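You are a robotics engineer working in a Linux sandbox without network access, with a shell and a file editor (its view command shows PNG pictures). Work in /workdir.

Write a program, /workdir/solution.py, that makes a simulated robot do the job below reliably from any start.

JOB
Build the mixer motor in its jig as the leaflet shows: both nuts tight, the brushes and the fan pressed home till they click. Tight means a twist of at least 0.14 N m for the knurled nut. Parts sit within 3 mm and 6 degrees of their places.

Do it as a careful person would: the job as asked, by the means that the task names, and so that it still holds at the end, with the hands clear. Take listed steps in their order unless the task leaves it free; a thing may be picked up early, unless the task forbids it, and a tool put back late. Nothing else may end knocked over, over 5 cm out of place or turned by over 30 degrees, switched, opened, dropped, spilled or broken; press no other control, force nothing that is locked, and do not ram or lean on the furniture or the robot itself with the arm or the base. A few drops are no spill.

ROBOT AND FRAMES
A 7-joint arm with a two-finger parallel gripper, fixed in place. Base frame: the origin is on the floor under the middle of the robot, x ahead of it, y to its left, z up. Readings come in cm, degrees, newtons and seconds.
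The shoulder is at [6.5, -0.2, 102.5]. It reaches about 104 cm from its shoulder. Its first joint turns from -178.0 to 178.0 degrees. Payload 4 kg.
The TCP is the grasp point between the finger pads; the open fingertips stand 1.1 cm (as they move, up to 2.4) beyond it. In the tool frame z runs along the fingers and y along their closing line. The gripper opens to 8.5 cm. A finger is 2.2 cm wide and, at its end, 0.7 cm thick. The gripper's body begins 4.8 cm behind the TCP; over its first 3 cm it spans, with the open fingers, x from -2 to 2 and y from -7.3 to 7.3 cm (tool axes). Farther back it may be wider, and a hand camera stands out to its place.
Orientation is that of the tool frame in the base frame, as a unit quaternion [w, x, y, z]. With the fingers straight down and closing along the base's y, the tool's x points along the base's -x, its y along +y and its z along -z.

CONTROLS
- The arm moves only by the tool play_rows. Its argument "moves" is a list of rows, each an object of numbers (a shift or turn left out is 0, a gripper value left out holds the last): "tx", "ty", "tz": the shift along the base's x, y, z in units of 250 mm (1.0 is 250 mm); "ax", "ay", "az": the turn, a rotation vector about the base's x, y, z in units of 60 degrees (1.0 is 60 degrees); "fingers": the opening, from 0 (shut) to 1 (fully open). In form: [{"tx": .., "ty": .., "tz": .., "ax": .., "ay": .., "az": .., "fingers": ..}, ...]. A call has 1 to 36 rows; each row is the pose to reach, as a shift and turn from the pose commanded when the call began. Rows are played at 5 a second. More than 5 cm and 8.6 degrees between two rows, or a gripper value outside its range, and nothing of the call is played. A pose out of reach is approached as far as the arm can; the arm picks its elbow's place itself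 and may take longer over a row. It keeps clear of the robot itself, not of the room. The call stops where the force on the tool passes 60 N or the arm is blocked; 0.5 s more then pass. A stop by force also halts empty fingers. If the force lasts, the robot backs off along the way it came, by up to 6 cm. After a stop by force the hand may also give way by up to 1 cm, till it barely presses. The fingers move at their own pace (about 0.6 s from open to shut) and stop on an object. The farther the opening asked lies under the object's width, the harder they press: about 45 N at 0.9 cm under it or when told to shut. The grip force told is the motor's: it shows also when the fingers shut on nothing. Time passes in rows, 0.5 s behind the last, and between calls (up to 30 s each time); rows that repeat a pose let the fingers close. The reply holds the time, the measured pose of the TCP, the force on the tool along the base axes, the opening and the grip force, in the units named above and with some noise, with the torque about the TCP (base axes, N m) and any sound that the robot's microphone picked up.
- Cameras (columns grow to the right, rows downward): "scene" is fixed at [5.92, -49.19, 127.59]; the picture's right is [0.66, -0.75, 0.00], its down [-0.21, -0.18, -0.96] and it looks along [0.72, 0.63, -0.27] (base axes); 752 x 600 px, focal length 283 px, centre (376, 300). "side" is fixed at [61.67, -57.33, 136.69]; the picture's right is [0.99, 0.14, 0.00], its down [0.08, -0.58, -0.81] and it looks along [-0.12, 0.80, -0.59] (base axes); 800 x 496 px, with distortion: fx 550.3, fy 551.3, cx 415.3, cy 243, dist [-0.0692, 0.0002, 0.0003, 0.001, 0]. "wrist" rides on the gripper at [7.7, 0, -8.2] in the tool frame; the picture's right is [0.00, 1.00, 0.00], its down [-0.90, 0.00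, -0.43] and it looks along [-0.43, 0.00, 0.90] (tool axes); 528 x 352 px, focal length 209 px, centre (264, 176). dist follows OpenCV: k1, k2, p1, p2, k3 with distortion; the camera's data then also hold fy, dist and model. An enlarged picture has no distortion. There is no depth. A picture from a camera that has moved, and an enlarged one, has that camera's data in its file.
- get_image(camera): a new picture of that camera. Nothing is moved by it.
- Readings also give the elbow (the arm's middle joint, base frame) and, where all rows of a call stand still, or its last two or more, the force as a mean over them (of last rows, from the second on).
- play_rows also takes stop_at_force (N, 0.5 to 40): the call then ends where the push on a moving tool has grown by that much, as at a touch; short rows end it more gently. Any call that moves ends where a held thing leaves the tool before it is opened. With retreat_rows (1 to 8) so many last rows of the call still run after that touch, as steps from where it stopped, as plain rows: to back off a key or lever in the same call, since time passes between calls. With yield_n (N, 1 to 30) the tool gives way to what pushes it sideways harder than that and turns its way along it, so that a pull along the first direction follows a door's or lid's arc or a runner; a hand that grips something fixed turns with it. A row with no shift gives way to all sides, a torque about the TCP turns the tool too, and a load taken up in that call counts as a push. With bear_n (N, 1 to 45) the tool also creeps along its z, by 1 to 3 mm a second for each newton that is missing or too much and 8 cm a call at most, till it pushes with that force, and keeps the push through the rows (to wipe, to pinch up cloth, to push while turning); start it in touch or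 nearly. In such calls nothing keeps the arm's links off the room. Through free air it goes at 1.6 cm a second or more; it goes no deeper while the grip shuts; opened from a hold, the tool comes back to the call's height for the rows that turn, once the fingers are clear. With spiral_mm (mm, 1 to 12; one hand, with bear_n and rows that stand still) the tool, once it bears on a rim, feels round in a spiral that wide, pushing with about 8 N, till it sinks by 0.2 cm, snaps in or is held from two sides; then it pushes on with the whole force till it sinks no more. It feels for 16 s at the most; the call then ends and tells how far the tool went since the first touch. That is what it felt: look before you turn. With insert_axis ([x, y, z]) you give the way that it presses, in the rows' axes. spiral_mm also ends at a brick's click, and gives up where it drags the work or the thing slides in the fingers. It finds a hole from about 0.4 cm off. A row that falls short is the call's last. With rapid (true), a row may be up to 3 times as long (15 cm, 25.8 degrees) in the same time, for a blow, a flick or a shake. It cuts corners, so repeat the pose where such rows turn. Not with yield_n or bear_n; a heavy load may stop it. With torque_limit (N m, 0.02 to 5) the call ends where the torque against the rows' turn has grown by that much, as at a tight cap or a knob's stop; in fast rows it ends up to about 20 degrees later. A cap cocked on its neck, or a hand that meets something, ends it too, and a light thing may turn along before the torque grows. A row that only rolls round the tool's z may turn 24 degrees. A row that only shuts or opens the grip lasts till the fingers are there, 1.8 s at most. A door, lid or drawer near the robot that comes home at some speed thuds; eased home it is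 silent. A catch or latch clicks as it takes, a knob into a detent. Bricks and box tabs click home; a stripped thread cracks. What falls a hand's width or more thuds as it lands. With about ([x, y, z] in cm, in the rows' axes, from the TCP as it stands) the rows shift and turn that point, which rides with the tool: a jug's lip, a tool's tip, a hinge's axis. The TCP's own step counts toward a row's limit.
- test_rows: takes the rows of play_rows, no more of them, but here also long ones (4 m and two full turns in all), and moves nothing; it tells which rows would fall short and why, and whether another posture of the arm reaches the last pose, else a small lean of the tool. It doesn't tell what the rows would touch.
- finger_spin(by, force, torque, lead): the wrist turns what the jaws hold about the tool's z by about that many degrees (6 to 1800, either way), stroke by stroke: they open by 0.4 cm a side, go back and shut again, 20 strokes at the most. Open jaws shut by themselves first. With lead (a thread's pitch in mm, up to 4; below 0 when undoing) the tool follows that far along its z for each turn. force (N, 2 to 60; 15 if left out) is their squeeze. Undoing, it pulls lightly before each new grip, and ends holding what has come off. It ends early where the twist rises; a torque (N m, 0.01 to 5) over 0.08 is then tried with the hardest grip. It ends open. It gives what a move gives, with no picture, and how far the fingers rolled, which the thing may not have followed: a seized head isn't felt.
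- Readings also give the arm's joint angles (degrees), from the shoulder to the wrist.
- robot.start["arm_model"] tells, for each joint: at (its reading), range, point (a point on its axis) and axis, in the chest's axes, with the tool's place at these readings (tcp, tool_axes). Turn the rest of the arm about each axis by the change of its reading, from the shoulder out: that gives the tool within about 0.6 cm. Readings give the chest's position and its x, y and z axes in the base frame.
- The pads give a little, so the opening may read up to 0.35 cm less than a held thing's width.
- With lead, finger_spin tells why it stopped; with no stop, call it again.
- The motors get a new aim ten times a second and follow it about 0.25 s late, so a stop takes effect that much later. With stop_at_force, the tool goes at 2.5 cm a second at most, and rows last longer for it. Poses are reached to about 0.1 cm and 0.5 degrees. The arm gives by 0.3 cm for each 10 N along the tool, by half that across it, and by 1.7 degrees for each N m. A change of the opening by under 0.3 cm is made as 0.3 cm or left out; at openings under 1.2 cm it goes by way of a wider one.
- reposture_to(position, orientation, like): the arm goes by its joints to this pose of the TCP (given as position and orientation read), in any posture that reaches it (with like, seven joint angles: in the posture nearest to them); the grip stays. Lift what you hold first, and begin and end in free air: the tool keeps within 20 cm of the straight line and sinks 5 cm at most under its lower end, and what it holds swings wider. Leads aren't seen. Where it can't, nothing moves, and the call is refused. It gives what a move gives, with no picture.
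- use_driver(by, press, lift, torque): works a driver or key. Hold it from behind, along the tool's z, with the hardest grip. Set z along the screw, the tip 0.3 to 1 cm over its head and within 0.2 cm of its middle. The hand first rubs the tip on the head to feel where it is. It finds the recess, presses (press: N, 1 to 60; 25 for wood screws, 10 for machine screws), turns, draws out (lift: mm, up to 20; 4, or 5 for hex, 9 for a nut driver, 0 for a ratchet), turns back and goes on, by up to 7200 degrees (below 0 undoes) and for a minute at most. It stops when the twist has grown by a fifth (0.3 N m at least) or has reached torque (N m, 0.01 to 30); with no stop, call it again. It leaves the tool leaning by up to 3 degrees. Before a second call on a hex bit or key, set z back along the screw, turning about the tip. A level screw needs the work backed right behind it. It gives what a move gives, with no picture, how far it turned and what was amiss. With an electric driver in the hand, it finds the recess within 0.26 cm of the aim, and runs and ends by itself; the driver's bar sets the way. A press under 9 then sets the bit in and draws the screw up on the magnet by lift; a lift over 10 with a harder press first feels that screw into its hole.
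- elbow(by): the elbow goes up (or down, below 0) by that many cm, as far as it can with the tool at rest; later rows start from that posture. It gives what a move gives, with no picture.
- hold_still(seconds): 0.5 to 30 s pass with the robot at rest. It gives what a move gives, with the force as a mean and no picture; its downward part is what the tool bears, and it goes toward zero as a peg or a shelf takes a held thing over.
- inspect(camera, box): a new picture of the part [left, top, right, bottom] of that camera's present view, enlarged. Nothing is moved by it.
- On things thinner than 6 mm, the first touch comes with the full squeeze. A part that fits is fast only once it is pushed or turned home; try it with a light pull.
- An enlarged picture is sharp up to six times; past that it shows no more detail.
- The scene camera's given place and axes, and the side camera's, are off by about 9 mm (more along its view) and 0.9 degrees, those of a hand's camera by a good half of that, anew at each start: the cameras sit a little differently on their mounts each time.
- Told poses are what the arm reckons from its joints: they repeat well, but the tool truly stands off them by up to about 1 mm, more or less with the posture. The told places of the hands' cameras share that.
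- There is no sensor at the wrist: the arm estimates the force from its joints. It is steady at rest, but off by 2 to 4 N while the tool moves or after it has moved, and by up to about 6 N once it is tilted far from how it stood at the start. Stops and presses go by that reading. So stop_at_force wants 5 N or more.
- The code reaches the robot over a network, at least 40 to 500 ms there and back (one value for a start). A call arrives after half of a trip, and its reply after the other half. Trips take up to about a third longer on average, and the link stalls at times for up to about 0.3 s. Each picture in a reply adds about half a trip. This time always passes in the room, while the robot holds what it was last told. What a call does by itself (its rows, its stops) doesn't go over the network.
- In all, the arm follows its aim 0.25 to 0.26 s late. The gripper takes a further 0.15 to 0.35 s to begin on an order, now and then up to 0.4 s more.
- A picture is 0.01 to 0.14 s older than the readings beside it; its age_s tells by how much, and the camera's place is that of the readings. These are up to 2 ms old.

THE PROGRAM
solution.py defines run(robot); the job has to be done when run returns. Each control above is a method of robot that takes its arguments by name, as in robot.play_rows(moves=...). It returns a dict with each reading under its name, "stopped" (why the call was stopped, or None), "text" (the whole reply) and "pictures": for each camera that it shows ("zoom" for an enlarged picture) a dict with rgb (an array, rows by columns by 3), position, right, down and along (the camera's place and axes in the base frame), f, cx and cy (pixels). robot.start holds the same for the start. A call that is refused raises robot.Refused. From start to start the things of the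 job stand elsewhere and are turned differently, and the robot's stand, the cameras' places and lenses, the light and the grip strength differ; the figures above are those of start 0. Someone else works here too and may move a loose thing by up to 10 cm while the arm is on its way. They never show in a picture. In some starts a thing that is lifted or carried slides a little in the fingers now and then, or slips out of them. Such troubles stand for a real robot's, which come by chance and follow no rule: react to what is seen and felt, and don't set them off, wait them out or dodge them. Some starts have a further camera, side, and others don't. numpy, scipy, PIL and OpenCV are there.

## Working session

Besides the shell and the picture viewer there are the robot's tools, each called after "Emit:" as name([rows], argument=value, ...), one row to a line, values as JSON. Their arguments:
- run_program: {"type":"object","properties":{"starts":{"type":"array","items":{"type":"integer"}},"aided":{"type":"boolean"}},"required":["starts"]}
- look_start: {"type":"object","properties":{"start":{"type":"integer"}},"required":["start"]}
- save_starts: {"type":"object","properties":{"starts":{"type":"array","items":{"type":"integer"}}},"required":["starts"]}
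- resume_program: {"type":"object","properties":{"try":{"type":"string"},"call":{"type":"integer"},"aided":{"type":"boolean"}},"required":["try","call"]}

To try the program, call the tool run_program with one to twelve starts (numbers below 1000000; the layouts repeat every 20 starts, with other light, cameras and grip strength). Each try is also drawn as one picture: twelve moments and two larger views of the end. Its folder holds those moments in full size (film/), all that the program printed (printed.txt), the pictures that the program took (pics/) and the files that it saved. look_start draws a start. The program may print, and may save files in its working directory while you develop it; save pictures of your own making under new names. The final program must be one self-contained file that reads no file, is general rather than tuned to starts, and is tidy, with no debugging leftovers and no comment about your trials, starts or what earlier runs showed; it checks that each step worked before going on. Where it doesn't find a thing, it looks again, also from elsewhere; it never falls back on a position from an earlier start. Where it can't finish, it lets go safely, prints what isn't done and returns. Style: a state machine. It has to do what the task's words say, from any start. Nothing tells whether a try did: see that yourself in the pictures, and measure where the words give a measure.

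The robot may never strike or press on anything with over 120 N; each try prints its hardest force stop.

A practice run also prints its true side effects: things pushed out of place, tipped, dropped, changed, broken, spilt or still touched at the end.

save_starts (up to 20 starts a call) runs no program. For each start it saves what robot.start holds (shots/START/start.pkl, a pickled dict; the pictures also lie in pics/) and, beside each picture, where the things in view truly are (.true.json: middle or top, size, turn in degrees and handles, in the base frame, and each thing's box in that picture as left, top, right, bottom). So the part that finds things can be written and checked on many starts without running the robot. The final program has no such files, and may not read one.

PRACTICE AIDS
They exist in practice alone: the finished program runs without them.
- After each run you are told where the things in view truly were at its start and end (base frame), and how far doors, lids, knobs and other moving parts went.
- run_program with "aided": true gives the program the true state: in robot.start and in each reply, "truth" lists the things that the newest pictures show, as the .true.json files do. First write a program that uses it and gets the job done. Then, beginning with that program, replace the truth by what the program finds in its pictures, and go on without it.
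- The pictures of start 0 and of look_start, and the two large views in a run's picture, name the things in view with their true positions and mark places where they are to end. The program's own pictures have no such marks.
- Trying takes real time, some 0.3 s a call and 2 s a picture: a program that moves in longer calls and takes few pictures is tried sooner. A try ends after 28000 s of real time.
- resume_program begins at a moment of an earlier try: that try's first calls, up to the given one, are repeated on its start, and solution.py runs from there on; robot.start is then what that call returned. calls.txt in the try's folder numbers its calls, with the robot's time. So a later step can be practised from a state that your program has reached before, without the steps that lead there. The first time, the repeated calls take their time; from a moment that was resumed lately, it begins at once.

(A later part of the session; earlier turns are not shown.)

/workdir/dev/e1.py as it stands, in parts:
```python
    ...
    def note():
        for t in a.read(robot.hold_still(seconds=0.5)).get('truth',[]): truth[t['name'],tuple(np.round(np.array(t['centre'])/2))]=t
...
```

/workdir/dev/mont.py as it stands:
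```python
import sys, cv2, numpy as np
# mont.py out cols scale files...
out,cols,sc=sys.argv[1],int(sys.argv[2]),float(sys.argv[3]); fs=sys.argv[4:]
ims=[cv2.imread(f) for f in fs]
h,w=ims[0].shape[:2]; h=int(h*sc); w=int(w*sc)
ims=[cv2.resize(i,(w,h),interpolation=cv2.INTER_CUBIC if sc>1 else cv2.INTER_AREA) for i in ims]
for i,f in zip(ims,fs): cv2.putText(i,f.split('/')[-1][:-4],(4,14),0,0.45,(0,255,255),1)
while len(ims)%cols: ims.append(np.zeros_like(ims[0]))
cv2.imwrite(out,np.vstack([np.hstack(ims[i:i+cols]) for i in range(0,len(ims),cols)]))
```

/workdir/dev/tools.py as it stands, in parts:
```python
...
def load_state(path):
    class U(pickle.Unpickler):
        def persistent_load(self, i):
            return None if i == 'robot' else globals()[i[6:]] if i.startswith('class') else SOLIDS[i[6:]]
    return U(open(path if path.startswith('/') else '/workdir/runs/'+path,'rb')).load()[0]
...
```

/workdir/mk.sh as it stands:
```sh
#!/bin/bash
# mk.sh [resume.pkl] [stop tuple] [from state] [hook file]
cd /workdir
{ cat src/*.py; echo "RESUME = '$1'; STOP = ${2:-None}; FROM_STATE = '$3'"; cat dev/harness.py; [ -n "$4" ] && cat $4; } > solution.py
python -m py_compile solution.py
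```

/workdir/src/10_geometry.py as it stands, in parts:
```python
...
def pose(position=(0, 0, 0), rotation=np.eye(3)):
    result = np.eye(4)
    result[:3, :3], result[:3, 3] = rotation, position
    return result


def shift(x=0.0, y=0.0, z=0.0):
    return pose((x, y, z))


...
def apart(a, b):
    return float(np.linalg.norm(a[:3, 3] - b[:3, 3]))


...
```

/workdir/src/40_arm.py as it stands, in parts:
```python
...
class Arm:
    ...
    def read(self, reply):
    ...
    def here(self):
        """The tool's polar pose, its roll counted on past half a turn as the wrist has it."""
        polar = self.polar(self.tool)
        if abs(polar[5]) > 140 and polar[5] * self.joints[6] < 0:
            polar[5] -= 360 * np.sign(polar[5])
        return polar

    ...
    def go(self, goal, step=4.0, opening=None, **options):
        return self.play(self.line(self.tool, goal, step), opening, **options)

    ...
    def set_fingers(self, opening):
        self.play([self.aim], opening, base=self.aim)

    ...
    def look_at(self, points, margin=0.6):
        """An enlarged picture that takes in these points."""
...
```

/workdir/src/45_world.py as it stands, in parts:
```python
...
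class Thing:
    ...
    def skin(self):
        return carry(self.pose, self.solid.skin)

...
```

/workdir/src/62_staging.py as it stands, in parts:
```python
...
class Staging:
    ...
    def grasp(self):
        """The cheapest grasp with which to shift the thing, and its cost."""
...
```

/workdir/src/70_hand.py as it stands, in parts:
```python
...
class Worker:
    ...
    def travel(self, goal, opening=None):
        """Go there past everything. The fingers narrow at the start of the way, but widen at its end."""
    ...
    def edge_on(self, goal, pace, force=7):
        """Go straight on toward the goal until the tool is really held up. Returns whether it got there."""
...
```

```bash
cd /workdir && ./lg 050 54 0 300 "aimed\|anchor\|push" 200 | head -90
```

```text
[0] == survey lower bracket t=0
[2] REPOSTURE joints=[39.1 18.9 12.9 75.8 -4.3 85.9 4.3] how=[45. 0. 0.]
[58] == calibrate lower bracket t=35
[78] calibrated jig=[28.04 49.26 72.04] misfit=0.02
[78] == take_stock lower bracket t=59
[78] leaflet score=1.6055722
[78] stock boar0.1 bloc0.2 arma0.1 fiel0.2 lowe0.4 uppe0.2 air 0.3 fan0.2 slee0.2 nut0.2 bear0.3 slee0.4 nut0.4 bear0.3 brus0.2 brus0.2 missing []
[78] == choose lower bracket t=247
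[83] located lower bracket share 0.53 at [23.98 75.12 80.39] moved [0.16 0.08 -0.22] rot [0. 0. -0.52] TRUE [24.0, 75.3, 80.3] tilt 0 flat=True
[83] grasp kind=lower bracket staging=False pitch=20 hold=[-3.9 0.39 16.11] polar=[74.79 74.08 88.15 -14.7 -13.56 -47.31]
[85] pre-grasp lower bracket share 0.60 at [23.89 75.17 80.39] moved [-0.09 0.05 -0.01] rot [0.08 0.01 -0.14] 
[87] closed width=0.57 want=0.58 force=[-2.1 -1.2 0.9] err=[-0.01 -0.01 0.05]
[88] in hand lower bracket share 0.64 at [23.94 75.18 80.41] moved [0.05 0.01 0.02] rot [-0.18 -0.18 0.17] by=0.13 slid=[0.07 -0.02 0.03] turn=[0.01 0.19 -0.28]
[90] in hand lower bracket share 0.62 at [23.93 75.2 84.28] moved [-0.03 -0.01 3.9] rot [-0.1 0.36 -0.25] by=0.16 slid=[-0.04 0.04 0.13] turn=[0.22 -0.21 0.25]
[90] placing cost=0.00 drop=0 polar=[62.12 52.23 89.34 -6.09 -19.13 -17.4]
[91] == aim lower bracket t=272
[92] in hand lower bracket share 0.60 at [28.04 49.23 83.35] moved [4.09 -26.03 -0.97] rot [-0.3 -0.47 17.41] by=0.04 slid=[0.04 0.02 -0.01] turn=[0.09 -0.02 -0.09]
[100] hand fit shares=[0.59 0.59 0.59]
[100] in hand lower bracket share 0.59 at [28. 49.17 82.38] moved [-0.05 -0.08 -0.94] rot [-0.45 0.35 -0.09] by=0.03 slid=[0.02 0.02 -0.01] turn=[0.05 -0.01 0.01]
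[102] inserted short=-0.09 force=[-2.1 -1.5 5.5] off=[0.07 0.04 -0.1]
[110] verified lower bracket share 0.58 at [28.05 49.31 81.48] moved [0.01 0.05 0.09] rot [0.04 0.13 -0.15] TRUE [28.1, 49.4, 81.3] tilt 0 local=[0.04 -0.03 0.09] tilt=0.13
[110] == choose lower bearing t=290
[115] located bearing share 0.46 at [37.6 37.58 73.79] moved [-0.04 -0.08 -0.2] rot [-0. -0. 0.09] TRUE [37.7, 37.7, 73.7] tilt 0 flat=True
[115] grasp kind=bearing staging=False pitch=35 hold=[-0.11 -0.61 2.89] polar=[49.58 48.57 76.33 17.69 -30.2 30.36]
[117] pre-grasp bearing share 0.65 at [37.62 37.57 73.79] moved [0.02 -0.01 -0.01] rot [0.01 -0. -0.] 
[122] closed width=1.23 want=2.20 force=[-4. -2.8 5.2] err=[0. -0.03 0.35]
[124] TROUBLE in pick: the fingers missed the bearing 
[124] == recover lower bearing t=302
[124] == choose lower bearing t=302
[131] located bearing share 0.54 at [37.7 37.8 73.79] moved [0.08 0.23 0.01] rot [-0.01 0. -4.96] TRUE [37.7, 37.9, 73.7] tilt 0 flat=True
[131] grasp kind=bearing staging=False pitch=35 hold=[-0.56 -0.26 2.89] polar=[50.38 48.8 76.33 -17.69 -30.2 -30.36]
[133] pre-grasp bearing share 0.68 at [37.68 37.83 73.79] moved [-0.02 0.03 -0.01] rot [0. -0.01 0.] 
[138] closed width=1.20 want=2.20 force=[-5.8 -2.2 10.4] err=[-0.17 0.06 0.35]
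[140] TROUBLE in pick: the fingers missed the bearing 
[140] == recover lower bearing t=318
[140] == choose lower bearing t=318
[147] located bearing share 0.49 at [37.87 37.87 73.79] moved [0.19 0.04 0.01] rot [-0. 0.01 -7.36] TRUE [37.9, 38.0, 73.7] tilt 0 flat=True
[147] grasp kind=bearing staging=False pitch=35 hold=[0.33 -0.52 2.89] polar=[49.29 49.19 76.33 30.5 -17.17 60.62]
[149] pre-grasp bearing share 0.67 at [38.03 37.89 73.79] moved [0.16 0.03 -0.01] rot [0. -0. 0.] 
[154] closed width=1.20 want=2.20 force=[0.4 -3.5 6.9] err=[0.13 0.02 0.34]
[156] TROUBLE in pick: the fingers missed the bearing 
[156] == recover lower bearing t=331
[156] == choose lower bearing t=331
[157] JOINTS [55.5, 18.4, 13.0, 73.7, 175.7, -88.1, -112.8]
[158] REPOSTURE joints=[53.6 18.4 10. 73.5 -3. 87.9 65.9] how=[45. 0. 63.2]
[164] located bearing share 0.62 at [37.79 38.04 73.79] moved [-0.24 0.15 0.01] rot [-0. 0. 4.8] TRUE [37.9, 38.1, 73.7] tilt 0 flat=True
[164] grasp kind=bearing staging=False pitch=35 hold=[0.52 -0.33 2.89] polar=[49.4 49.58 76.33 35. 0.43 90.71]
[166] pre-grasp bearing share 0.63 at [37.83 38.06 73.78] moved [0.04 0.02 -0.01] rot [0. 0.01 0.] 
[169] MOVED sealed bearing [37.4, 38.6, 73.7] 0 from (37.9, 38.1, 73.7) tcp [38.47, 37.66, 76.5]
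[169] MOVED sealed bearing [41.7, 34.3, 73.7] 0 from (42.1, 33.8, 73.7) tcp [38.47, 37.66, 76.5]
[169] MOVED parts board [39.2, 31.9, 73.0] 0 from (39.6, 31.4, 73.0) tcp [38.47, 37.66, 76.5]
[169] closed width=1.20 want=2.20 force=[0.6 -0.7 4.6] err=[0.17 -0.01 0.18]
[171] TROUBLE in pick: the fingers missed the bearing 
[171] == recover lower bearing t=348
[171] == choose lower bearing t=348
[178] located bearing share 0.62 at [37.37 38.54 73.69] moved [-0.46 0.48 -0.09] rot [0.13 0.89 6.65] TRUE [37.4, 38.6, 73.7] tilt 0 flat=False
[178] grasp kind=bearing staging=True pitch=0 hold=[0. 0. 2.43] polar=[42.86 48.89 76.08 0. 0. -0.]
[183] located bearing share 0.76 at [41.66 34.31 73.84] moved [-0.18 1.05 -0.15] rot [-1.02 0.16 -3.75] TRUE [41.7, 34.3, 73.7] tilt 0 flat=False
[183] grasp kind=brush staging=True pitch=0 hold=[-0.85 0. 2.86] polar=[43. 56.35 74.7 0. 0. 28.67]
[188] located brush share 0.47 at [47.53 39.25 72.74] moved [0.05 0.01 0.2] rot [0. 0. 5.08] TRUE [47.6, 39.3, 72.7] tilt 90 flat=True
[188] grasp kind=brush staging=True pitch=0 hold=[-0.85 0. 2.66] polar=[42.9 56.43 74.7 0. -0. 33.84]
[190] pre-grasp brush share 0.65 at [47.51 39.11 72.74] moved [-0.02 -0.13 -0.] rot [-0. 0.01 0.02] 
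[192] closed width=1.41 want=1.40 force=[-0.2 1.4 0.6] err=[0.02 -0.04 0.03]
[193] in hand brush share 0.60 at [47.57 39.16 72.78] moved [0.06 0.05 0.04] rot [-0.05 -0.04 -0.57] by=0.10 slid=[0.07 0.04 0.] turn=[0.01 -0.02 0.63]
[194] == set_down lower bearing t=420
[195] in hand brush share 0.73 at [47.61 39.16 76.7] moved [0.01 -0. 3.96] rot [0.33 -0.22 -0.] by=0.08 slid=[-0.02 0.01 0.08] turn=[-0.04 0.39 0.06]
[195] set down back=False at=[61.34 14.08 74.81] polar=[14.28 57.11 74.81 -0.2 0.55 -13.75]
[197] in hand brush share 0.71 at [62.23 14.06 75.68] moved [14.58 -25.09 -1.01] rot [0.17 0.05 -75.99] by=0.05 slid=[-0.02 0. 0.04] turn=[-0.05 0.43 -0.04]
[201] hand fit shares=[0.59 0.58 0.63]
[201] in hand brush share 0.59 at [62.28 14.01 72.73] moved [0.07 -0.06 -2.95] rot [-0.56 0.26 0.22] by=0.01 slid=[-0. 0. 0.01] turn=[-0.01 -0. -0.1]
[203] == choose lower bearing t=427
[210] located bearing share 0.68 at [37.37 38.53 73.78] moved [-0. -0.01 0.09] rot [-0.75 -0.28 -1.31] TRUE [37.4, 38.6, 73.7] tilt 0 flat=False
[210] grasp kind=bearing staging=False pitch=35 hold=[-0.37 -0.49 2.89] polar=[50.85 49.11 76.33 0.04 -34.1 -0.07]
[212] pre-grasp bearing share 0.68 at [37.31 38.52 73.77] moved [-0.06 -0.01 -0.01] rot [0.01 -0. -0.] 
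[216] MOVED sealed bearing [38.1, 39.6, 73.7] 0 from (37.4, 38.6, 73.7) tcp [36.99, 38.12, 76.32]
[216] MOVED sealed bearing [42.0, 35.0, 73.7] 0 from (41.7, 34.3, 73.7) tcp [36.99, 38.12, 76.32]
[216] MOVED parts board [39.4, 32.7, 73.0] 0 from (39.2, 31.9, 73.0) tcp [36.99, 38.12, 76.32]
[216] closed width=1.17 want=2.20 force=[-2.4 -0.3 -0.3] err=[0.04 0.04 -0.]
[218] TROUBLE in pick: the fingers missed the bearing 
[218] == recover lower bearing t=457
[218] == choose lower bearing t=457
[224] located bearing share 0.69 at [38.07 39.47 73.8] moved [0.76 0.95 0.03] rot [-0.88 -1.2 -6.2] TRUE [38.1, 39.6, 73.7] tilt 0 flat=False
[224] grasp kind=bearing staging=False pitch=35 hold=[0.16 -0.6 2.89] polar=[50.47 50.47 76.36 23.95 -23.34 46.25]
[226] pre-grasp bearing share 0.68 at [38.08 39.49 73.8] moved [0. 0.02 -0.01] rot [0.01 0. 0.] 
[229] MOVED sealed bearing [38.2, 40.8, 73.7] 0 from (38.1, 39.6, 73.7) tcp [38.16, 38.92, 76.36]
[229] MOVED sealed bearing [42.1, 36.1, 73.7] 0 from (42.0, 35.0, 73.7) tcp [38.16, 38.92, 76.36]
[229] MOVED parts board [39.4, 33.9, 73.0] 0 from (39.4, 32.7, 73.0) tcp [38.16, 38.92, 76.36]
[229] closed width=1.20 want=2.20 force=[-1.3 0.3 0.6] err=[0.03 -0.03 0.01]
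[231] TROUBLE in pick: the fingers missed the bearing 
[231] == recover lower bearing t=511
```

```bash
cd /workdir/runs && ls 050_start54/n01[1-4]* && python ../dev/mont.py /tmp/m1.png 2 0.7 050_start54/n011*_located.jpg 050_start54/n01[12]*_pre-grasp.jpg 050_start62/n0283_located.jpg 050_start62/n0309_located.jpg
```

```text
050_start54/n0110_verified.jpg
050_start54/n0115_located.jpg
050_start54/n0117_pre-grasp.jpg
050_start54/n0131_located.jpg
050_start54/n0133_pre-grasp.jpg
050_start54/n0147_located.jpg
050_start54/n0149_pre-grasp.jpg
```

View /tmp/m1.png

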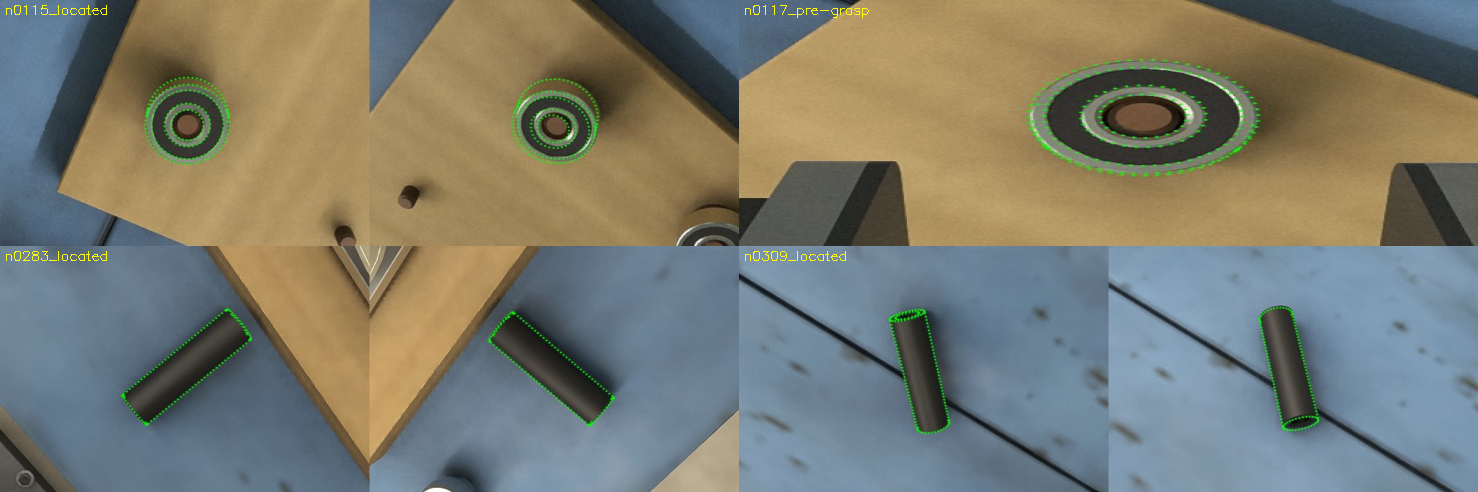

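```bash
cd /workdir && ./lg 050 54 232 330 "aimed\|anchor\|push" 170 | head -40; for d in runs/045_start* runs/050_start*; do echo -n "${d##*/} $(grep -m1 calibrated $d/log.txt | sed 's/.*jig=//' | cut -c1-30) "; grep -m1 -A4 "grasp kind=bearing" $d/log.txt | grep "closed\|grasp kind" | sed 's/.*hold=//; s/polar.*//; s/.*closed//' | tr -s ' ' | tr '\n' ' '; echo; done
```

```text
[238] located bearing share 0.68 at [38.18 40.71 73.74] moved [0.1 1.21 -0.06] rot [0.47 -0.12 -6.89] TRUE [38.2, 40.8, 73.7] tilt 0 flat=False
[238] grasp kind=bearing staging=False pitch=35 hold=[-0.38 -0.49 2.89] polar=[51.9 51.32 76.28 -9.74 -33.3 -14.31]
[240] pre-grasp bearing share 0.72 at [38.12 40.71 73.74] moved [-0.05 0. -0.] rot [0.01 -0.01 0.] 
[245] closed width=1.29 want=2.20 force=[-1.9 -0.3 4.6] err=[-0.03 0.04 0.25]
[247] TROUBLE in pick: the fingers missed the bearing 
[247] == recover lower bearing t=569
[247] == choose lower bearing t=569
[251] JOINTS [11.5, 46.2, -95.5, 71.5, -131.1, -106.7, 175.3]
[252] REPOSTURE joints=[61.2 18.8 16.1 73.2 -5. 88.7 4.8] how=[45. 0. 0.]
[255] located bearing share 0.43 at [38.76 40.99 73.56] moved [0.64 0.28 -0.18] rot [-15.63 -5.12 17.57] TRUE [38.7, 41.2, 73.7] tilt 0 flat=False
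[255] grasp kind=bearing staging=False pitch=35 hold=[0.26 -0.56 2.89] polar=[51.54 52.55 76.16 15.99 -7.02 66.31]
[257] pre-grasp bearing share 0.72 at [38.76 40.98 73.55] moved [-0. -0.01 -0.] rot [0.02 0.01 0.] 
[260] closed width=2.16 want=2.20 force=[-1.3 1.5 -0.6] err=[0.05 0.02 0.01]
[261] in hand bearing share 0.57 at [38.88 40.9 73.59] moved [0.12 -0.08 0.04] rot [-0.01 -0.04 -0.01] by=0.09 slid=[-0.08 0.04 -0.02] turn=[0.01 0.02 0.]
[263] in hand bearing share 0.57 at [38.85 40.94 77.56] moved [-0.02 -0.01 4.01] rot [0.04 -0.06 -0.03] by=0.06 slid=[-0.02 -0. 0.05] turn=[-0. 0.07 0.]
[263] placing cost=0.58 drop=0.16 polar=[66.15 53.51 77.72 -12.51 -32.29 -21.62]
[265] == aim lower bearing t=643
[266] in hand bearing share 0.65 at [28.05 49.27 76.7] moved [-10.8 8.34 -0.83] rot [18.93 -2.77 -72.63] by=0.02 slid=[-0.03 0.01 -0.02] turn=[0.01 0.45 -0.]
[271] in hand bearing share 0.61 at [28.08 49.23 75.84] moved [0.02 -0.1 -0.88] rot [-0.38 -0.04 -0.16] by=0.01 slid=[-0.01 0. -0.] turn=[0.01 0.4 -0.]
[273] inserted short=0.15 force=[-2.8 0.3 1.6] off=[-0. -0.01 0.15]
[278] == seat lower bearing t=653
[308] seated aside=0 left=0.16
[321] seated aside=0.65 left=0.32
045_start30 [38.69 38.79 71.97] misfit=0.0 [-0.39 -0.48 2.89]   width=2.21 want=2.20 force=[-1.1 -0.1 -1.7] err=[ 0.06 0.06 -0.05] 
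045_start33 [44.76 40.04 71.93] misfit=0.0 [-0.6 0.13 2.89]   width=2.11 want=2.20 force=[-1.9 1.5 0.1] err=[-0.01 -0.03 -0. ] 
045_start34 [28.23 49.23 71.98] misfit=0.0 [-0.57 -0.24 2.89]   width=2.13 want=2.20 force=[ 2.9 -1.7 -0.5] err=[-0.01 0.02 0.09] 
045_start35 [31.61 38.77 71.95] misfit=0.0 
045_start42 [31.53 45.9  71.97] misfit=0.0 [-0.58 -0.21 2.89]   width=2.20 want=2.20 force=[-0.1 1.1 1.2] err=[ 0.03 -0.01 -0.03] 
045_start43 [35.3  49.4  72.02] misfit=0.0 [-0.41 -0.46 2.89]   width=2.20 want=2.20 force=[-0.8 0. -0.5] err=[ 0.01 -0.06 -0.03] 
045_start44 [31.66 38.8  72.03] misfit=0.0 [-0.6 -0.15 2.89]   width=2.16 want=2.20 force=[-2.3 -0.1 -0.8] err=[0.01 0.04 0.01] 
045_start45 [38.56 38.82 71.96] misfit=0.0 [-0.5 -0.36 2.89]   width=2.20 want=2.20 force=[ 1. 0.7 -1.2] err=[ 0.01 0.04 -0.04] 
045_start46 [38.77 38.71 71.96] misfit=0.0 [-0.45 -0.42 2.89]   width=1.23 want=2.20 force=[ 0.5 0.7 -0.1] err=[ 0.1 -0.04 0.37] 
045_start47 [35.21 42.27 71.99] misfit=0.0 [-0.48 -0.39 2.89]   width=2.20 want=2.20 force=[ 0. -2.4 0.5] err=[ 0.04 -0.01 0.01] 
045_start48 [42.25 35.19 72.02] misfit=0.0 [-0.44 -0.43 2.89]   width=2.16 want=2.20 force=[-0.6 -1. -1.8] err=[ 0.01 -0.01 0.03] 
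045_start49 [45.67 45.68 72.05] misfit=0.0 [-0.92 -0.53 2.47]   width=1.25 want=2.20 force=[ 0.6 -0.5 1.6] err=[-0.02 -0.04 0.02] 
050_start36 [38.74 45.81 71.96] misfit=0.0 [-0.48 -0.39 2.89]   width=2.16 want=2.20 force=[0.3 0.2 1.5] err=[-0.02 0.02 0.06] 
050_start37 [38.73 45.77 71.94] misfit=0.0 [-0.58 -0.22 2.89]   width=2.13 want=2.20 force=[ 2.4 0.2 -1.6] err=[ 0.05 0.05 -0. ] 
050_start38 [38.79 38.71 71.97] misfit=0.0 [-0.42 -0.45 2.89]   width=2.20 want=2.20 force=[-0.2 -1.4 4.8] err=[-0.06 -0.03 0.05] 
050_start39 [42.29 42.27 71.96] misfit=0.0 [-0.49 -0.37 2.89]   width=2.12 want=2.20 force=[-0.1 -1.8 3. ] err=[ 0.07 -0.01 0.11] 
050_start40 [49.76 25.   72.03] misfit=0.0 [-0.49 0.37 2.89]   width=2.11 want=2.20 force=[-1.3 0.1 1.2] err=[0.02 0.01 0.04] 
050_start54 [28.04 49.26 72.04] misfit=0.0 [-0.11 -0.61 2.89]   width=1.23 want=2.20 force=[-4. -2.8 5.2] err=[ 0. -0.03 0.35] 
050_start55 [31.71 38.8  71.97] misfit=0.0 [-0.62 -0.02 2.89]   width=2.16 want=2.20 force=[-1.4 0.3 0.2] err=[ 0.04 -0.01 0.01] 
050_start62 [31.69 45.85 71.94] misfit=0.0 [-0.53 -0.31 2.89]   width=2.20 want=2.20 force=[-1.9 -0.2 0.3] err=[ 0. -0.01 -0.03] 
050_start63 [35.12 49.46 71.95] misfit=0.0 [-0.41 -0.46 2.89]   width=2.21 want=2.20 force=[-1.4 0.4 1.2] err=[-0.02 -0.02 0.04] 
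050_start64 [31.65 38.76 72.  ] misfit=0.0 [-0.61 -0.07 2.89]   width=2.18 want=2.20 force=[-0.9 -2.4 2.1] err=[-0.01 -0.03 0. ] 
050_start68 [42.24 35.21 71.97] misfit=0.0 [-0.54 -0.3 2.89]   width=2.16 want=2.20 force=[-0.8 0. 0.3] err=[ 0.01 -0. 0.04] 
050_start69 [45.77 45.81 71.93] misfit=0.0 [-0.51 -0.35 2.89]   width=2.12 want=2.20 force=[1.2 0.2 1.2] err=[0.03 0. 0.05] 
```

```bash
cd /workdir && ls runs/050_start54/s011* && cat > /tmp/hook.py <<'E'
def hook(job, state):
    arm=job.arm; thing,grasp=job.chosen
    job.travel(thing.pose @ grasp.hold @ shift(z=-4.5), 3.4)
    for dz,sq in ((-0.15,0.4),(-0.15,1.0),(-0.08,0.4),(-0.08,0.6),(-0.08,1.0),(0,0.4),(0,0.6),(0.07,0.4),(0,1.0)):
        goal=shift(z=dz)@thing.pose@grasp.hold
        job.edge_on(goal,0.4)
        for _ in range(3):
            if apart(goal, arm.tool) > 0.04: arm.go(goal, 0.5)
        e0=arm.tool[:3, 3] - goal[:3, 3]
        arm.set_fingers(2.2-sq)
        arm.read(arm.robot.hold_still(seconds=1.0))
        note("closed", dz=dz, sq=sq, width=arm.opening, force=arm.force, e0=e0, err=arm.tool[:3, 3] - goal[:3, 3], g=re.findall('grip_force.*',arm.text))
        v=arm.look_at(thing.skin[::10], 0.8); cv2.imwrite(f'g_{dz}_{sq}.jpg', v.rgb[...,::-1])
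        arm.set_fingers(3.4)
        arm.go(arm.tool @ shift(z=-2), 1.0)
    return None
E
./mk.sh 050_start54/s0115_1_pick.pkl None "" /tmp/hook.py
```

```text
runs/050_start54/s0110_1_choose.pkl
runs/050_start54/s0115_1_pick.pkl
runs/050_start54/s0115_1_plan.pkl
```

Emit:
resume_program(try="runs/050_start54", call=115, aided=true)

```text
start 54: the program ran to its end; ended at 274 s after 77 calls; force stops 0; side effects: none; picture: runs/051_start54/film.png
truly, at the start (base frame, cm): lower bracket middle [24.0, 75.3, 80.3], turned 118.0 degrees; sealed bearing middle [37.7, 37.7, 73.7], turned -45.0 degrees; mixer armature middle [31.7, 66.0, 73.8], turned -167.0 degrees; air baffle middle [2.8, 68.3, 72.8], turned -51.0 degrees; field coil middle [15.5, 58.4, 75.6], turned 47.0 degrees; upper bracket middle [46.0, 52.8, 73.7], turned 31.0 degrees; sealed bearing middle [41.9, 33.4, 73.7], turned -45.0 degrees; spacer sleeve middle [49.2, 60.3, 74.1], turned -53.0 degrees; spacer sleeve middle [17.7, 46.2, 74.1], turned -175.0 degrees; knurled nut middle [16.0, 50.3, 72.8], turned -50.0 degrees; carbon brush middle [47.6, 39.3, 72.7], turned -13.0 degrees; knurled nut middle [35.4, 53.7, 72.8], turned 157.0 degrees; carbon brush middle [53.2, 39.0, 72.7], turned -44.0 degrees; cooling fan middle [58.0, 23.7, 72.8], turned 4.0 degrees; parts board middle [39.5, 31.0, 73.0], turned -45.0 degrees
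truly, at the end (base frame, cm): lower bracket middle [28.1, 49.4, 81.3], turned 135.0 degrees; sealed bearing middle [37.8, 38.4, 73.7], turned -36.0 degrees; mixer armature middle [31.7, 66.0, 73.8], turned -167.0 degrees; air baffle middle [2.8, 68.3, 72.8], turned -51.0 degrees; field coil middle [15.5, 58.4, 75.6], turned 47.0 degrees; upper bracket middle [46.0, 52.8, 73.7], turned 31.0 degrees; sealed bearing middle [42.0, 33.9, 73.7], turned -45.0 degrees; spacer sleeve middle [49.2, 60.3, 74.1], turned -53.0 degrees; spacer sleeve middle [17.7, 46.2, 74.1], turned -175.0 degrees; knurled nut middle [16.0, 50.3, 72.8], turned -50.0 degrees; carbon brush middle [47.6, 39.3, 72.7], turned -13.0 degrees; knurled nut middle [35.4, 53.7, 72.8], turned 157.0 degrees; carbon brush middle [53.2, 39.0, 72.7], turned -44.0 degrees; cooling fan middle [58.0, 23.7, 72.8], turned 4.0 degrees; parts board middle [39.5, 31.6, 73.0], turned -46.0 degrees; leaflet middle [64.4, 69.5, 85.3], turned -46.0 degrees
done 1 None None
```

```bash
cd /workdir && cat runs/051_start54/log.txt | cut -c1-200
```

```text
[122] closed dz=-0.15 sq=0.40 width=2.16 force=[-2.2 -1.9  2.5] e0=[0.03 0.04 0.05] err=[0.03 0.03 0.09] g=['grip_force: 20.1']
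[131] closed dz=-0.15 sq=1.00 width=2.16 force=[-1.9 -0.5  0.3] e0=[-0.   -0.07 -0.  ] err=[-0.   -0.07  0.01] g=['grip_force: 41.3']
[140] closed dz=-0.08 sq=0.40 width=2.16 force=[-2.6 -0.4 -1.3] e0=[ 0.03 -0.06 -0.01] err=[-0.02  0.01  0.01] g=['grip_force: 20.0']
[149] closed dz=-0.08 sq=0.60 width=2.16 force=[-2.9 -0.5  0.4] e0=[ 0.05 -0.03 -0.07] err=[ 0.06 -0.03 -0.05] g=['grip_force: 20.2']
[158] closed dz=-0.08 sq=1.00 width=1.23 force=[-3.9 -2.5  8.9] e0=[0.05 0.06 0.1 ] err=[0.01 0.09 0.41] g=['grip_force: 0.0']
[167] closed dz=0 sq=0.40 width=1.92 force=[-0.8 -1.2  2.6] e0=[ 0.03 -0.03 -0.01] err=[-0.02 -0.03  0.08] g=['grip_force: 1.9']
[173] closed dz=0 sq=0.60 width=1.59 force=[-2.8 -2.1  3.2] e0=[ 0.01  0.04 -0.  ] err=[0.01 0.02 0.21] g=['grip_force: 0.2']
[180] closed dz=0.07 sq=0.40 width=1.77 force=[-1.1 -2.3  0.4] e0=[0.02 0.03 0.02] err=[-0.01 -0.05  0.01] g=['grip_force: 0.0']
[189] closed dz=0 sq=1.00 width=1.20 force=[-2.  -2.5  2.2] e0=[-0.05 -0.03  0.02] err=[-0.01 -0.04  0.17] g=['grip_force: 0.2']
```

```bash
cd /workdir && cat dev/t_bear.py | head -30; python dev/t_bear.py 050 | cut -c1-260; python dev/mont.py /tmp/m1.png 2 0.8 runs/051_start54/g_-0.15_1.0.jpg runs/051_start54/g_0_0.4.jpg
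```

```text
import re,glob,sys
for f in sorted(glob.glob(f'runs/{sys.argv[1]}_start*/log.txt')):
    L=open(f).read(); i=L.find('== pick lower bearing'); j=L.find('== choose air baffle')
    if i<0 or j<0: continue
    S=L[i:j]; k=S.rfind('== pick lower bearing'); S=S[k:]
    if '== seat' not in S: continue
    a,b=S.split('== seat')[:2]
    def pushes(t): return ' '.join(f"{100*float(m[1]):.0f}@{float(m[2].split()[2]):.0f}" for m in re.finditer(r'push short=([-\d.]+) .*?force=\[(.*?)\]',t))
    ih=re.findall(r'in hand.*?slid=\[(.*?)\] turn=\[(.*?)\]',S)
    sl=' '.join(f"({100*float(x[0].split()[0]):.0f},{100*float(x[0].split()[2]):.0f},{float(x[1].split()[1]):.1f})" for x in ih)
    v=re.findall(r'TRUE \[(.*?)\] tilt (\d+)',S); ins=re.search(r'inserted short=([-\d.]+).*off=\[(.*?)\]',S); w=re.search(r'closed width=([\d.]+).*err=\[(.*?)\]',S)
    print(f.split('start')[1].split('/')[0],'T',[(x[0].split(',')[2].strip(),x[1]) for x in v],'w',w[1],w[2].split()[2],sl,'|',pushes(a),'|',pushes(b))
36 T [('75.1', '0')] w 2.16 0.06 (1,1,0.0) (0,0,-0.1) (-2,-1,0.4) (-2,-1,0.4) | 36@0 36@3 36@8 36@11 35@11 35@11 35@11 34@12 34@12 33@11 33@11 33@12 31@14 29@12 29@13 29@10 29@10 28@11 29@10 28@11 28@10 26@12 | 20@0 13@2 0@5 1@9 2@16 -0@20 -0@24
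37 T [('75.1', '0')] w 2.13 -0. (2,1,-0.0) (0,1,-0.3) (-0,0,0.1) (-2,-0,0.6) | 43@1 43@4 43@9 42@11 41@13 40@13 40@13 39@13 39@12 39@11 39@12 39@12 39@13 39@14 32@13 31@11 30@12 28@12 27@11 27@12 28@12 28@12 27@14 | 24@-1 24@3 8@7 7@10 6@13 6@16 5@21
38 T [('75.1', '0')] w 2.20 0.05 (-3,-2,-0.0) (1,1,-0.4) (-2,-0,0.5) (-3,-1,0.7) | 44@2 43@6 43@12 43@12 35@13 35@14 35@14 34@15 34@14 33@14 33@13 33@12 32@13 33@14 33@15 32@16 33@14 32@12 32@14 32@13 | 25@4 23@7 8@10 4@15 4@18 3@21 3@27
39 T [('75.1', '0'), ('75.1', '0')] w 2.12 0.11 (1,1,0.0) (1,1,-0.3) (-3,-1,0.8) (-2,-0,0.4) | 39@1 39@4 38@8 38@12 38@12 38@12 38@13 37@14 37@13 37@13 37@14 36@13 36@10 36@12 35@11 35@11 34@12 34@14 33@13 33@15 33@14 32@13 32@13 | 35@2 35@3 34@8 34@11 32@16 2
40 T [('75.1', '0')] w 2.11 0.04 (7,5,-0.0) (3,1,-0.7) (-0,0,-0.1) (-3,-0,0.8) | 38@2 38@6 37@11 36@14 36@14 36@14 36@14 36@14 36@10 35@14 33@12 29@12 19@14 | 9@6 -1@10 -4@13 -1@18 -2@24 -2@28
54 T [('75.4', '14'), ('75.4', '14'), ('75.1', '0')] w 2.16 0.01 (-8,-2,0.0) (-2,5,0.1) (-3,-2,0.5) (-1,-0,0.4) | 15@2 13@7 13@11 12@13 | 27@1 23@5 22@10 21@14 18@20 18@24 17@28 17@34 16@36 16@39 16@37 16@37 16@36 16@37 16@37 16@37 16@36 16@39 16@38 16@37 16@3
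55 T [('75.1', '0')] w 2.16 0.01 (-1,0,0.0) (0,1,-0.2) (-1,-0,0.1) (-3,-1,1.0) | 44@2 43@7 41@12 37@12 37@14 31@16 31@14 30@14 30@14 30@13 29@15 29@16 29@12 29@14 28@13 28@13 28@15 28@15 28@17 28@13 28@15 28@14 | 33@1 32@7 30@15 29@19 5@18 4@25
62 T [('75.1', '0')] w 2.20 -0.03 (-5,-4,0.0) (0,0,-0.1) (-2,-0,0.4) (-1,-0,0.4) | 39@0 39@4 38@10 38@12 38@12 38@12 38@12 35@13 32@12 32@12 31@12 31@11 31@10 30@10 30@12 29@11 29@13 29@13 29@14 29@15 29@11 28@11 | 32@0 32@4 31@10 29@13 27@18 12@20 9@24 9@28 0
63 T [('75.2', '0')] w 2.21 0.04 (-6,-4,0.0) (0,0,-0.1) (-3,-1,0.6) (-2,-1,0.6) | 42@1 42@5 42@10 42@12 42@12 41@14 41@14 41@13 41@14 41@14 41@12 41@12 41@13 41@12 41@12 40@14 41@14 41@14 41@14 41@13 | 41@4 39@8 38@11 38@15 36@18 35@22 34@27 34@30 33@36 33@37 
64 T [('75.1', '0')] w 2.18 0. (5,4,0.0) (1,1,-0.4) (-0,0,-0.1) (-1,0,0.4) | 36@-1 36@3 31@9 29@11 29@11 26@12 | 14@1 8@5 2@10 1@12 0@19 -2@23
68 T [('75.1', '0')] w 2.16 0.04 (1,1,0.0) (-0,0,0.0) (-2,-0,0.4) (-1,-0,0.5) | 40@1 39@4 38@9 36@12 36@12 36@12 31@11 30@12 26@13 | 35@0 34@4 33@10 32@13 31@19 7@18 6@22
69 T [('75.1', '0')] w 2.12 0.05 (-0,0,0.0) (-1,-0,0.3) (-3,-1,0.8) (-2,-0,0.5) | 46@2 45@4 44@8 44@11 43@13 43@13 42@13 42@13 42@14 42@15 42@14 42@13 41@14 40@13 37@12 37@13 35@15 33@15 27@15 27@16 27@14 26@13 | 23@2 22@5 11@6 4@8 3@12 3@16 2@20 2@22 1@27
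```

View /tmp/m1.png

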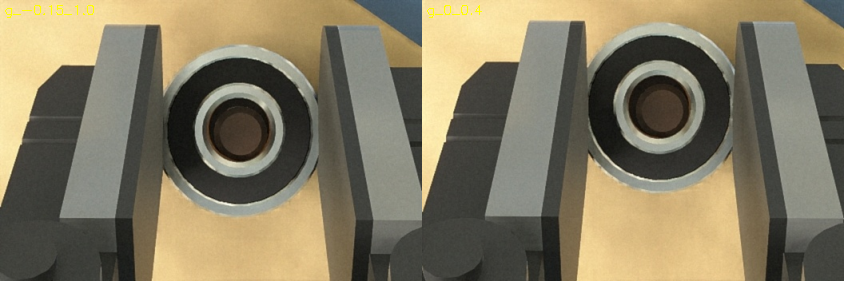

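```bash
cd /workdir && ./lg 050 64 370 445 "aimed\|anchor\|push" 170 | head -50; sed -n '394,402p' runs/050_start64/calls.txt | cut -c1-250; ./lg 050 37 275 335 "aimed\|anchor\|push" 200 | head -40
```

```text
[370] in hand sleeve share 0.88 at [23.98 55.08 75.49] moved [-15.23 22.79 -1.75] rot [15.14 22.97 103.02] by=0.00 slid=[-0. 0. 0.] turn=[-0. 0.06 0.]
[374] hand fit shares=[0.69 0.69 0.72]
[374] in hand sleeve share 0.69 at [23.96 55.14 72.61] moved [0. 0.06 -2.83] rot [-0.46 -0.03 0.36] by=0.01 slid=[0. 0.01 0.] turn=[0.01 0.05 0.]
[376] == choose sleeve t=674
[382] located sleeve share 0.62 at [24.13 55.09 72.57] moved [0.24 -0.12 -0.03] rot [-1.73 -2.82 0.82] TRUE [24.1, 55.1, 72.6] tilt 90 flat=True
[382] grasp kind=sleeve staging=True pitch=-30 hold=[-1.78 0.18 4.54] polar=[72.38 55.62 74.36 -14.33 -58.26 -13.82]
[384] pre-grasp sleeve share 0.81 at [24.14 55.1 72.57] moved [0.01 0.01 -0.] rot [-0.01 0.01 -0.3] 
[389] closed width=1.22 want=1.20 force=[0.1 -2.5 2.4] err=[-0.02 0.13 0.03]
[390] in hand sleeve share 0.78 at [24.09 55.16 72.57] moved [-0.04 0.06 0.] rot [-0.06 -0.01 0.02] by=0.03 slid=[0.01 -0.02 0.03] turn=[-0.03 -0.05 0.]
[391] == set_down sleeve t=702
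[392] in hand sleeve share 0.74 at [24.09 55.08 76.62] moved [0.02 -0.09 4.05] rot [-0.33 0.17 0.03] by=0.01 slid=[0.02 -0. 0.] turn=[-0.02 -0.35 0.]
[392] set down back=False at=[22.49 56.22 76.48] polar=[73.67 58.59 76.48 -27.5 9.91 70.78]
[396] TROUBLE in set_down: the arm fell short 
[396] == recover sleeve t=714
[396] == set_down sleeve t=714
[397] hand fit shares=[0.72 0.78 0.73]
[397] in hand sleeve share 0.72 at [23.85 53.66 79.97] moved [-0.2 -1.45 3.35] rot [-77.55 -18.68 47.02] by=0.05 slid=[0.03 -0.01 0.03] turn=[0.01 -0.71 0.]
[397] set down back=False at=[22.5 56.22 76.52] polar=[73.66 58.59 76.52 -26.84 9.67 70.79]
[400] JOINTS [45.1, 71.0, -108.1, 81.4, -99.5, -117.4, 175.6]
[401] JOINTS [45.4, 71.5, -107.3, 81.8, -99.0, -117.1, 175.4]
[401] TROUBLE in set_down: the arm fell short 
[401] == recover sleeve t=720
[401] == set_down sleeve t=720
[402] in hand sleeve share 0.78 at [21.24 47.71 93.93] moved [-2.57 -5.91 13.98] rot [1.44 11.95 -0.31] by=0.04 slid=[-0.02 -0. -0.03] turn=[0.07 0.4 -0.]
[402] set down back=False at=[23.1 54.53 76.48] polar=[72.61 57.15 76.48 21.7 19.13 -48.14]
[403] JOINTS [43.8, 68.5, -110.0, 80.9, -103.2, -118.0, 175.4]
[405] in hand sleeve share 0.79 at [21.49 53.74 77.05] moved [0.3 6.05 -16.86] rot [-22.15 15.73 -101.27] by=0.04 slid=[0.03 0. 0.02] turn=[-0.01 -0.64 -0.]
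[409] in hand sleeve share 0.75 at [21.44 53.78 74.14] moved [0. 0.02 -2.86] rot [-0.22 0.2 -0.07] by=0.01 slid=[-0. -0. -0.] turn=[0.03 0.17 -0.]
[411] == choose sleeve t=733
[412] JOINTS [53.5, 74.1, -34.8, 35.3, -167.4, -96.2, 132.4]
[413] JOINTS [38.5, 27.2, -55.7, 71.7, -157.6, -91.8, 114.1]
[414] REPOSTURE joints=[77.2 18.7 9.7 73.1 -3.2 88.5 -43.8] how=[45. 0. -46.82]
[420] located sleeve share 0.81 at [21.49 53.8 74.1] moved [0.05 0.01 -0.02] rot [0.56 -0.7 0.] TRUE [21.5, 53.8, 74.1] tilt 180 flat=True
[420] grasp kind=sleeve staging=False pitch=0 hold=[0. 0. 4.29] polar=[73.96 55.99 76.29 -0. -0. 0.]
[422] pre-grasp sleeve share 0.82 at [21.52 53.77 74.1] moved [0.03 -0.03 0.] rot [0.01 0.01 -0.] 
[427] closed width=1.25 want=1.20 force=[-2.4 -1.4 0.2] err=[0.07 0.01 0.03]
[428] in hand sleeve share 0.68 at [21.55 53.78 74.12] moved [0.04 0. 0.02] rot [-0.02 0.17 0.03] by=0.05 slid=[0.04 -0.03 0.] turn=[0.01 -0.01 -0.]
[430] in hand sleeve share 0.71 at [21.56 53.74 78.09] moved [-0. -0.07 3.99] rot [-0.31 0.22 0.04] by=0.03 slid=[0. -0.01 0.01] turn=[-0. -0.34 0.]
[430] placing cost=0.12 drop=0 polar=[61.09 47.42 87.79 0.46 -0.02 59.14]
[431] == aim sleeve t=757
[432] hand fit shares=[0.58 0.58 0.64]
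[432] in hand sleeve share 0.58 at [28.89 41.45 93.72] moved [7.34 -12.34 15.61] rot [0.72 -0.31 46.64] by=0.02 slid=[-0.01 0. -0.] turn=[-0.01 0.46 0.]
[440] hand fit shares=[0.61 0.6 0.71]
[440] in hand sleeve share 0.61 at [28.98 41.52 92.03] moved [0.11 0.07 -1.68] rot [-0.49 0.38 0.29] by=0.02 slid=[0. -0. -0.] turn=[0.03 -0.2 0.]
[442] inserted short=-0.07 force=[-1.9 -2.3 6.4] off=[-0.06 0.01 -0.07]
394 747.2 s play_rows
395 748.4 s play_rows
396 749.3 s play_rows
397 749.6 s inspect
398 751.5 s play_rows
399 752.5 s play_rows
400 755.2 s play_rows
401 756.4 s play_rows
402 756.7 s inspect
[276] pre-grasp armature share 0.65 at [30.85 61.11 73.72] moved [0.1 0.11 -0.03] rot [-0. 0.04 -0.07] 
[278] closed width=2.36 want=2.38 force=[2.1 -0.2 -1.9] err=[-0.06 -0.02 0.]
[279] in hand armature share 0.62 at [30.86 61.11 73.71] moved [0.01 0.01 -0.01] rot [0.01 0.12 0.15] by=0.06 slid=[-0.02 -0.04 0.01] turn=[-0.13 0.08 -0.]
[281] in hand armature share 0.59 at [30.88 61.11 77.69] moved [0.01 0.05 3.97] rot [-0.11 0.12 0.11] by=0.01 slid=[-0. 0. -0.] turn=[-0.02 -0. -0.]
[281] placing cost=0.06 drop=0 polar=[54.53 55.31 87.15 -7.84 -49.1 -9.19]
[283] == aim armature t=608
[284] hand fit shares=[0.3 0.51 0.51]
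[284] in hand armature share 0.51 at [39.11 46.08 93.31] moved [8.21 -14.97 15.58] rot [107.82 48.17 -96.13] by=2.07 slid=[-0.91 -0.03 0.65] turn=[-0.02 8.47 -0.]
[285] hand fit shares=[0.54 0.54 0.55]
[285] in hand armature share 0.54 at [39.15 46.08 93.25] moved [8.25 -14.96 15.51] rot [107.99 48.17 -96.03] by=0.08 slid=[-0.05 0. 0.05] turn=[-0.04 0.13 0.]
[285] SLID kind=armature by=2.14 unsure=True
[286] TROUBLE in aim: the armature has slid in the fingers 
[287] hand fit shares=[0.54 0.55 0.55]
[287] in hand armature share 0.54 at [39.24 46.12 94.26] moved [0.13 -0.02 1.04] rot [-0.18 0.05 -0.17] by=0.03 slid=[-0.02 0. 0.02] turn=[-0.04 0.02 0.]
[287] SLID kind=armature by=0.03 unsure=True
[287] TROUBLE in bring: the armature has slid too far in the fingers 
[287] == recover armature t=618
[287] == withdraw armature t=618
[288] == set_down armature t=619
[289] hand fit shares=[0.56 0.56 0.57]
[289] in hand armature share 0.56 at [39.24 46.12 94.18] moved [0.03 -0.09 -0.08] rot [-0.13 -0.14 -0.12] by=0.07 slid=[-0.04 -0. 0.03] turn=[-0.12 0.21 0.]
[289] SLID kind=armature by=0.07 unsure=True
[289] set down back=True at=[26.32 60.85 74.7] polar=[71.54 64.14 74.7 -37.28 -14.88 111.39]
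[292] hand fit shares=[0.42 0.4 0.54]
[292] in hand armature share 0.42 at [31.85 61.16 77.11] moved [-7.37 14.95 -17.08] rot [-98.54 -44.29 103.84] by=0.21 slid=[-0.11 0. -0.11] turn=[0.05 0.94 -0.]
[292] SLID kind=armature by=0.21 unsure=True
[296] hand fit shares=[0.18 0.54 0.63]
[296] in hand armature share 0.54 at [31.86 61.21 73.75] moved [0.02 0.1 -3.36] rot [0.28 -10.6 -0.] by=2.10 slid=[0.38 0.03 0.26] turn=[0.21 -10.03 0.03]
[297] hand fit shares=[0.54 0.55 0.61]
[297] in hand armature share 0.54 at [31.85 61.22 73.74] moved [0.01 0.12 -3.37] rot [0.18 -10.82 -0.08] by=0.05 slid=[0.02 0.02 0.02] turn=[0.14 -0.25 0.]
[297] SLID kind=armature by=2.10 unsure=True
[299] == choose armature t=649
[306] located armature share 0.46 at [30.67 61.03 73.74] moved [-1.23 -0.14 -0.01] rot [-4.04 -0.09 0.02] TRUE [30.8, 61.1, 73.8] tilt 90 flat=True
[306] grasp kind=armature staging=False pitch=50 hold=[-0.83 -0.52 13.32] polar=[71.62 64.04 74.72 -37.18 -14.75 111.63]
[309] pre-grasp armature share 0.65 at [30.76 61.14 73.72] moved [0.09 0.11 -0.02] rot [-0. 0.05 -0.07] 
[311] closed width=2.36 want=2.38 force=[2.7 0.5 -0.9] err=[0.01 0.03 -0.02]
[312] in hand armature share 0.62 at [30.74 61.16 73.73] moved [-0.02 0.02 0.01] rot [-0.21 0.05 -0.04] by=0.09 slid=[-0.02 -0.03 0.02] turn=[0.25 0.16 0.]
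[314] in hand armature share 0.60 at [30.81 61.17 77.7] moved [0.02 0.05 4.] rot [-0.22 0.08 0.1] by=0.02 slid=[-0. 0. 0.] turn=[0.12 0.05 -0.]
[314] placing cost=0.07 drop=0 polar=[54.54 55.32 87.08 -8.17 -49.17 -9.]
[316] == aim armature t=677
```

```bash
cd /workdir && cat > /tmp/t2.py <<'E'
exec(open('/workdir/dev/tools.py').read())
for f in sorted(glob.glob('runs/050_start64/s03[5-9]*.pkl')+glob.glob('runs/050_start64/s04[01]*.pkl')):
    j=load_state('/workdir/'+f); print(f[-22:], j.arm.joints, j.arm.here(), (j.arm.stopped or '')[:150])
print(load_state('050_start64/s0396_5_recover.pkl').arm.text)
print(load_state('050_start64/s0401_5_recover.pkl').arm.text)
print(pickle.load(open('shots/0/start.pkl','rb'))['arm_model'])
E
python /tmp/t2.py
```

```text
t64/s0354_5_choose.pkl [50.8, 43.9, -15.3, 54.2, 8.9, 98.1, -7.0] [57.425 51.727 99.36   0.156 15.075 -1.192] 
art64/s0359_5_pick.pkl [54.8, 23.3, 12.7, 120.2, -13.3, 22.3, -92.9] [  45.102   43.636   86.14    -0.293  -15.276 -105.682] 
art64/s0359_5_plan.pkl [54.8, 23.3, 12.7, 120.2, -13.3, 22.3, -92.9] [  45.102   43.636   86.14    -0.293  -15.276 -105.682] 
4/s0366_5_set_down.pkl [57.8, 49.4, 14.7, 83.8, -4.5, 63.1, -92.5] [ 45.415  46.854  79.23   -7.47   14.891 -93.987] 
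t64/s0376_5_choose.pkl [66.1, 59.9, -10.9, 57.7, 7.3, 73.4, -17.4] [ 71.85   58.49   79.23    2.394  10.314 -14.087] 
art64/s0382_5_pick.pkl [75.9, 36.3, 1.1, 119.3, -10.4, -5.4, -62.5] [ 74.354  53.284  80.94   -1.256 -29.778 -72.338] 
art64/s0382_5_plan.pkl [75.9, 36.3, 1.1, 119.3, -10.4, -5.4, -62.5] [ 74.354  53.284  80.94   -1.256 -29.778 -72.338] 
4/s0391_5_set_down.pkl [104.6, 61.4, 26.4, 132.6, -16.0, -61.1, -29.0] [ 72.443  55.694  78.44  -14.587 -58.567 -13.858] 
64/s0396_5_recover.pkl [52.9, 76.2, -82.6, 79.7, -89.5, -101.9, 175.3] [ 73.097  56.543  82.6   -22.209  -4.153  52.414] 
4/s0396_5_set_down.pkl [52.9, 76.2, -82.6, 79.7, -89.5, -101.9, 175.3] [ 73.097  56.543  82.6   -22.209  -4.153  52.414] 
64/s0401_5_recover.pkl [45.4, 71.5, -107.3, 81.8, -99.0, -117.1, 175.4] [ 73.34   50.228  96.76  -10.739  -1.819  51.883] 
4/s0401_5_set_down.pkl [45.4, 71.5, -107.3, 81.8, -99.0, -117.1, 175.4] [ 73.34   50.228  96.76  -10.739  -1.819  51.883] 
t64/s0411_5_choose.pkl [48.2, 84.7, -81.6, 34.5, -125.3, -104.7, 118.8] [ 71.012  58.609  80.44   21.306  20.055 -46.673] 
clock: 749.3
position: [22.46, 54.09, 82.6]
orientation: [0.183, 0.449, 0.872, 0.07]
ft_force: [-2.4, -1.3, -0.5]
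torque: [0.29, -0.15, 0.15]
width: 1.22
grip_force: 46.3
joint angles: [52.9, 76.2, -82.6, 79.7, -89.5, -101.9, 175.3]
elbow: [31.41, 31.79, 113.1]
out of reach, approached as far as the arm can: row 1 (row 1: joint 7 at its end (1 is at the shoulder); short by 0.9 cm and 7.0 degrees)
joints allow a turn about the tool's z of: [350.0, 0.0]
chest position: [0.02, -0.01, 102.48]
chest axes: [[1.0, 0.0, 0.0], [0.0, 1.0, 0.0], [0.0, 0.0, 1.0]]
clock: 756.4
position: [20.42, 48.11, 96.76]
orientation: [0.089, 0.458, 0.884, 0.033]
ft_force: [-1.3, -2.1, -0.9]
torque: [0.34, -0.29, 0.08]
width: 1.22
grip_force: 46.8
joint angles: [45.4, 71.5, -107.3, 81.8, -99.0, -117.1, 175.4]
elbow: [34.89, 27.31, 116.41]
out of reach, approached as far as the arm can: row 2 (row 2: joint 6, 7 at its end (1 is at the shoulder); short by 1.8 cm and 3.0 degrees)
joints allow a turn about the tool's z of: [360.0, 0.0]
chest position: [0.02, -0.01, 102.48]
chest axes: [[1.0, 0.0, 0.0], [0.0, 1.0, 0.0], [0.0, 0.0, 1.0]]
{'at': [62.91, 18.25, -0.28, 90.41, 0.07, 71.38, 116.89], 'range': [[-175.0, 175.0], [-126.0, 126.0], [-175.0, 175.0], [2.0, 145.0], [-175.0, 175.0], [-117.0, 117.0], [-175.0, 175.0]], 'point': [[6.0, 0.0, -12.84], [6.48, -0.25, 0.0], [10.05, 5.33, 19.98], [12.48, 11.48, 39.96], [20.81, 29.4, 33.29], [25.32, 38.36, 29.9], [25.29, 38.36, 13.16]], 'axis': [[0.0, 0.0, 1.0], [-0.8903, 0.4554, 0.0], [-0.1426, -0.2788, -0.9497], [-0.8924, 0.4513, 0.0015], [-0.4271, -0.8457, 0.32], [-0.8926, 0.4509, 0.0005], [0.0007, 0.0004, 1.0]], 'slides': [False, False, False, False, False, False, False], 'tcp': [25.28, 38.36, -1.05], 'tool_axes': [[-1.0, -0.0016, 0.0007], [-0.0016, 1.0, -0.0004], [-0.0007, -0.0004, -1.0]]}
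```

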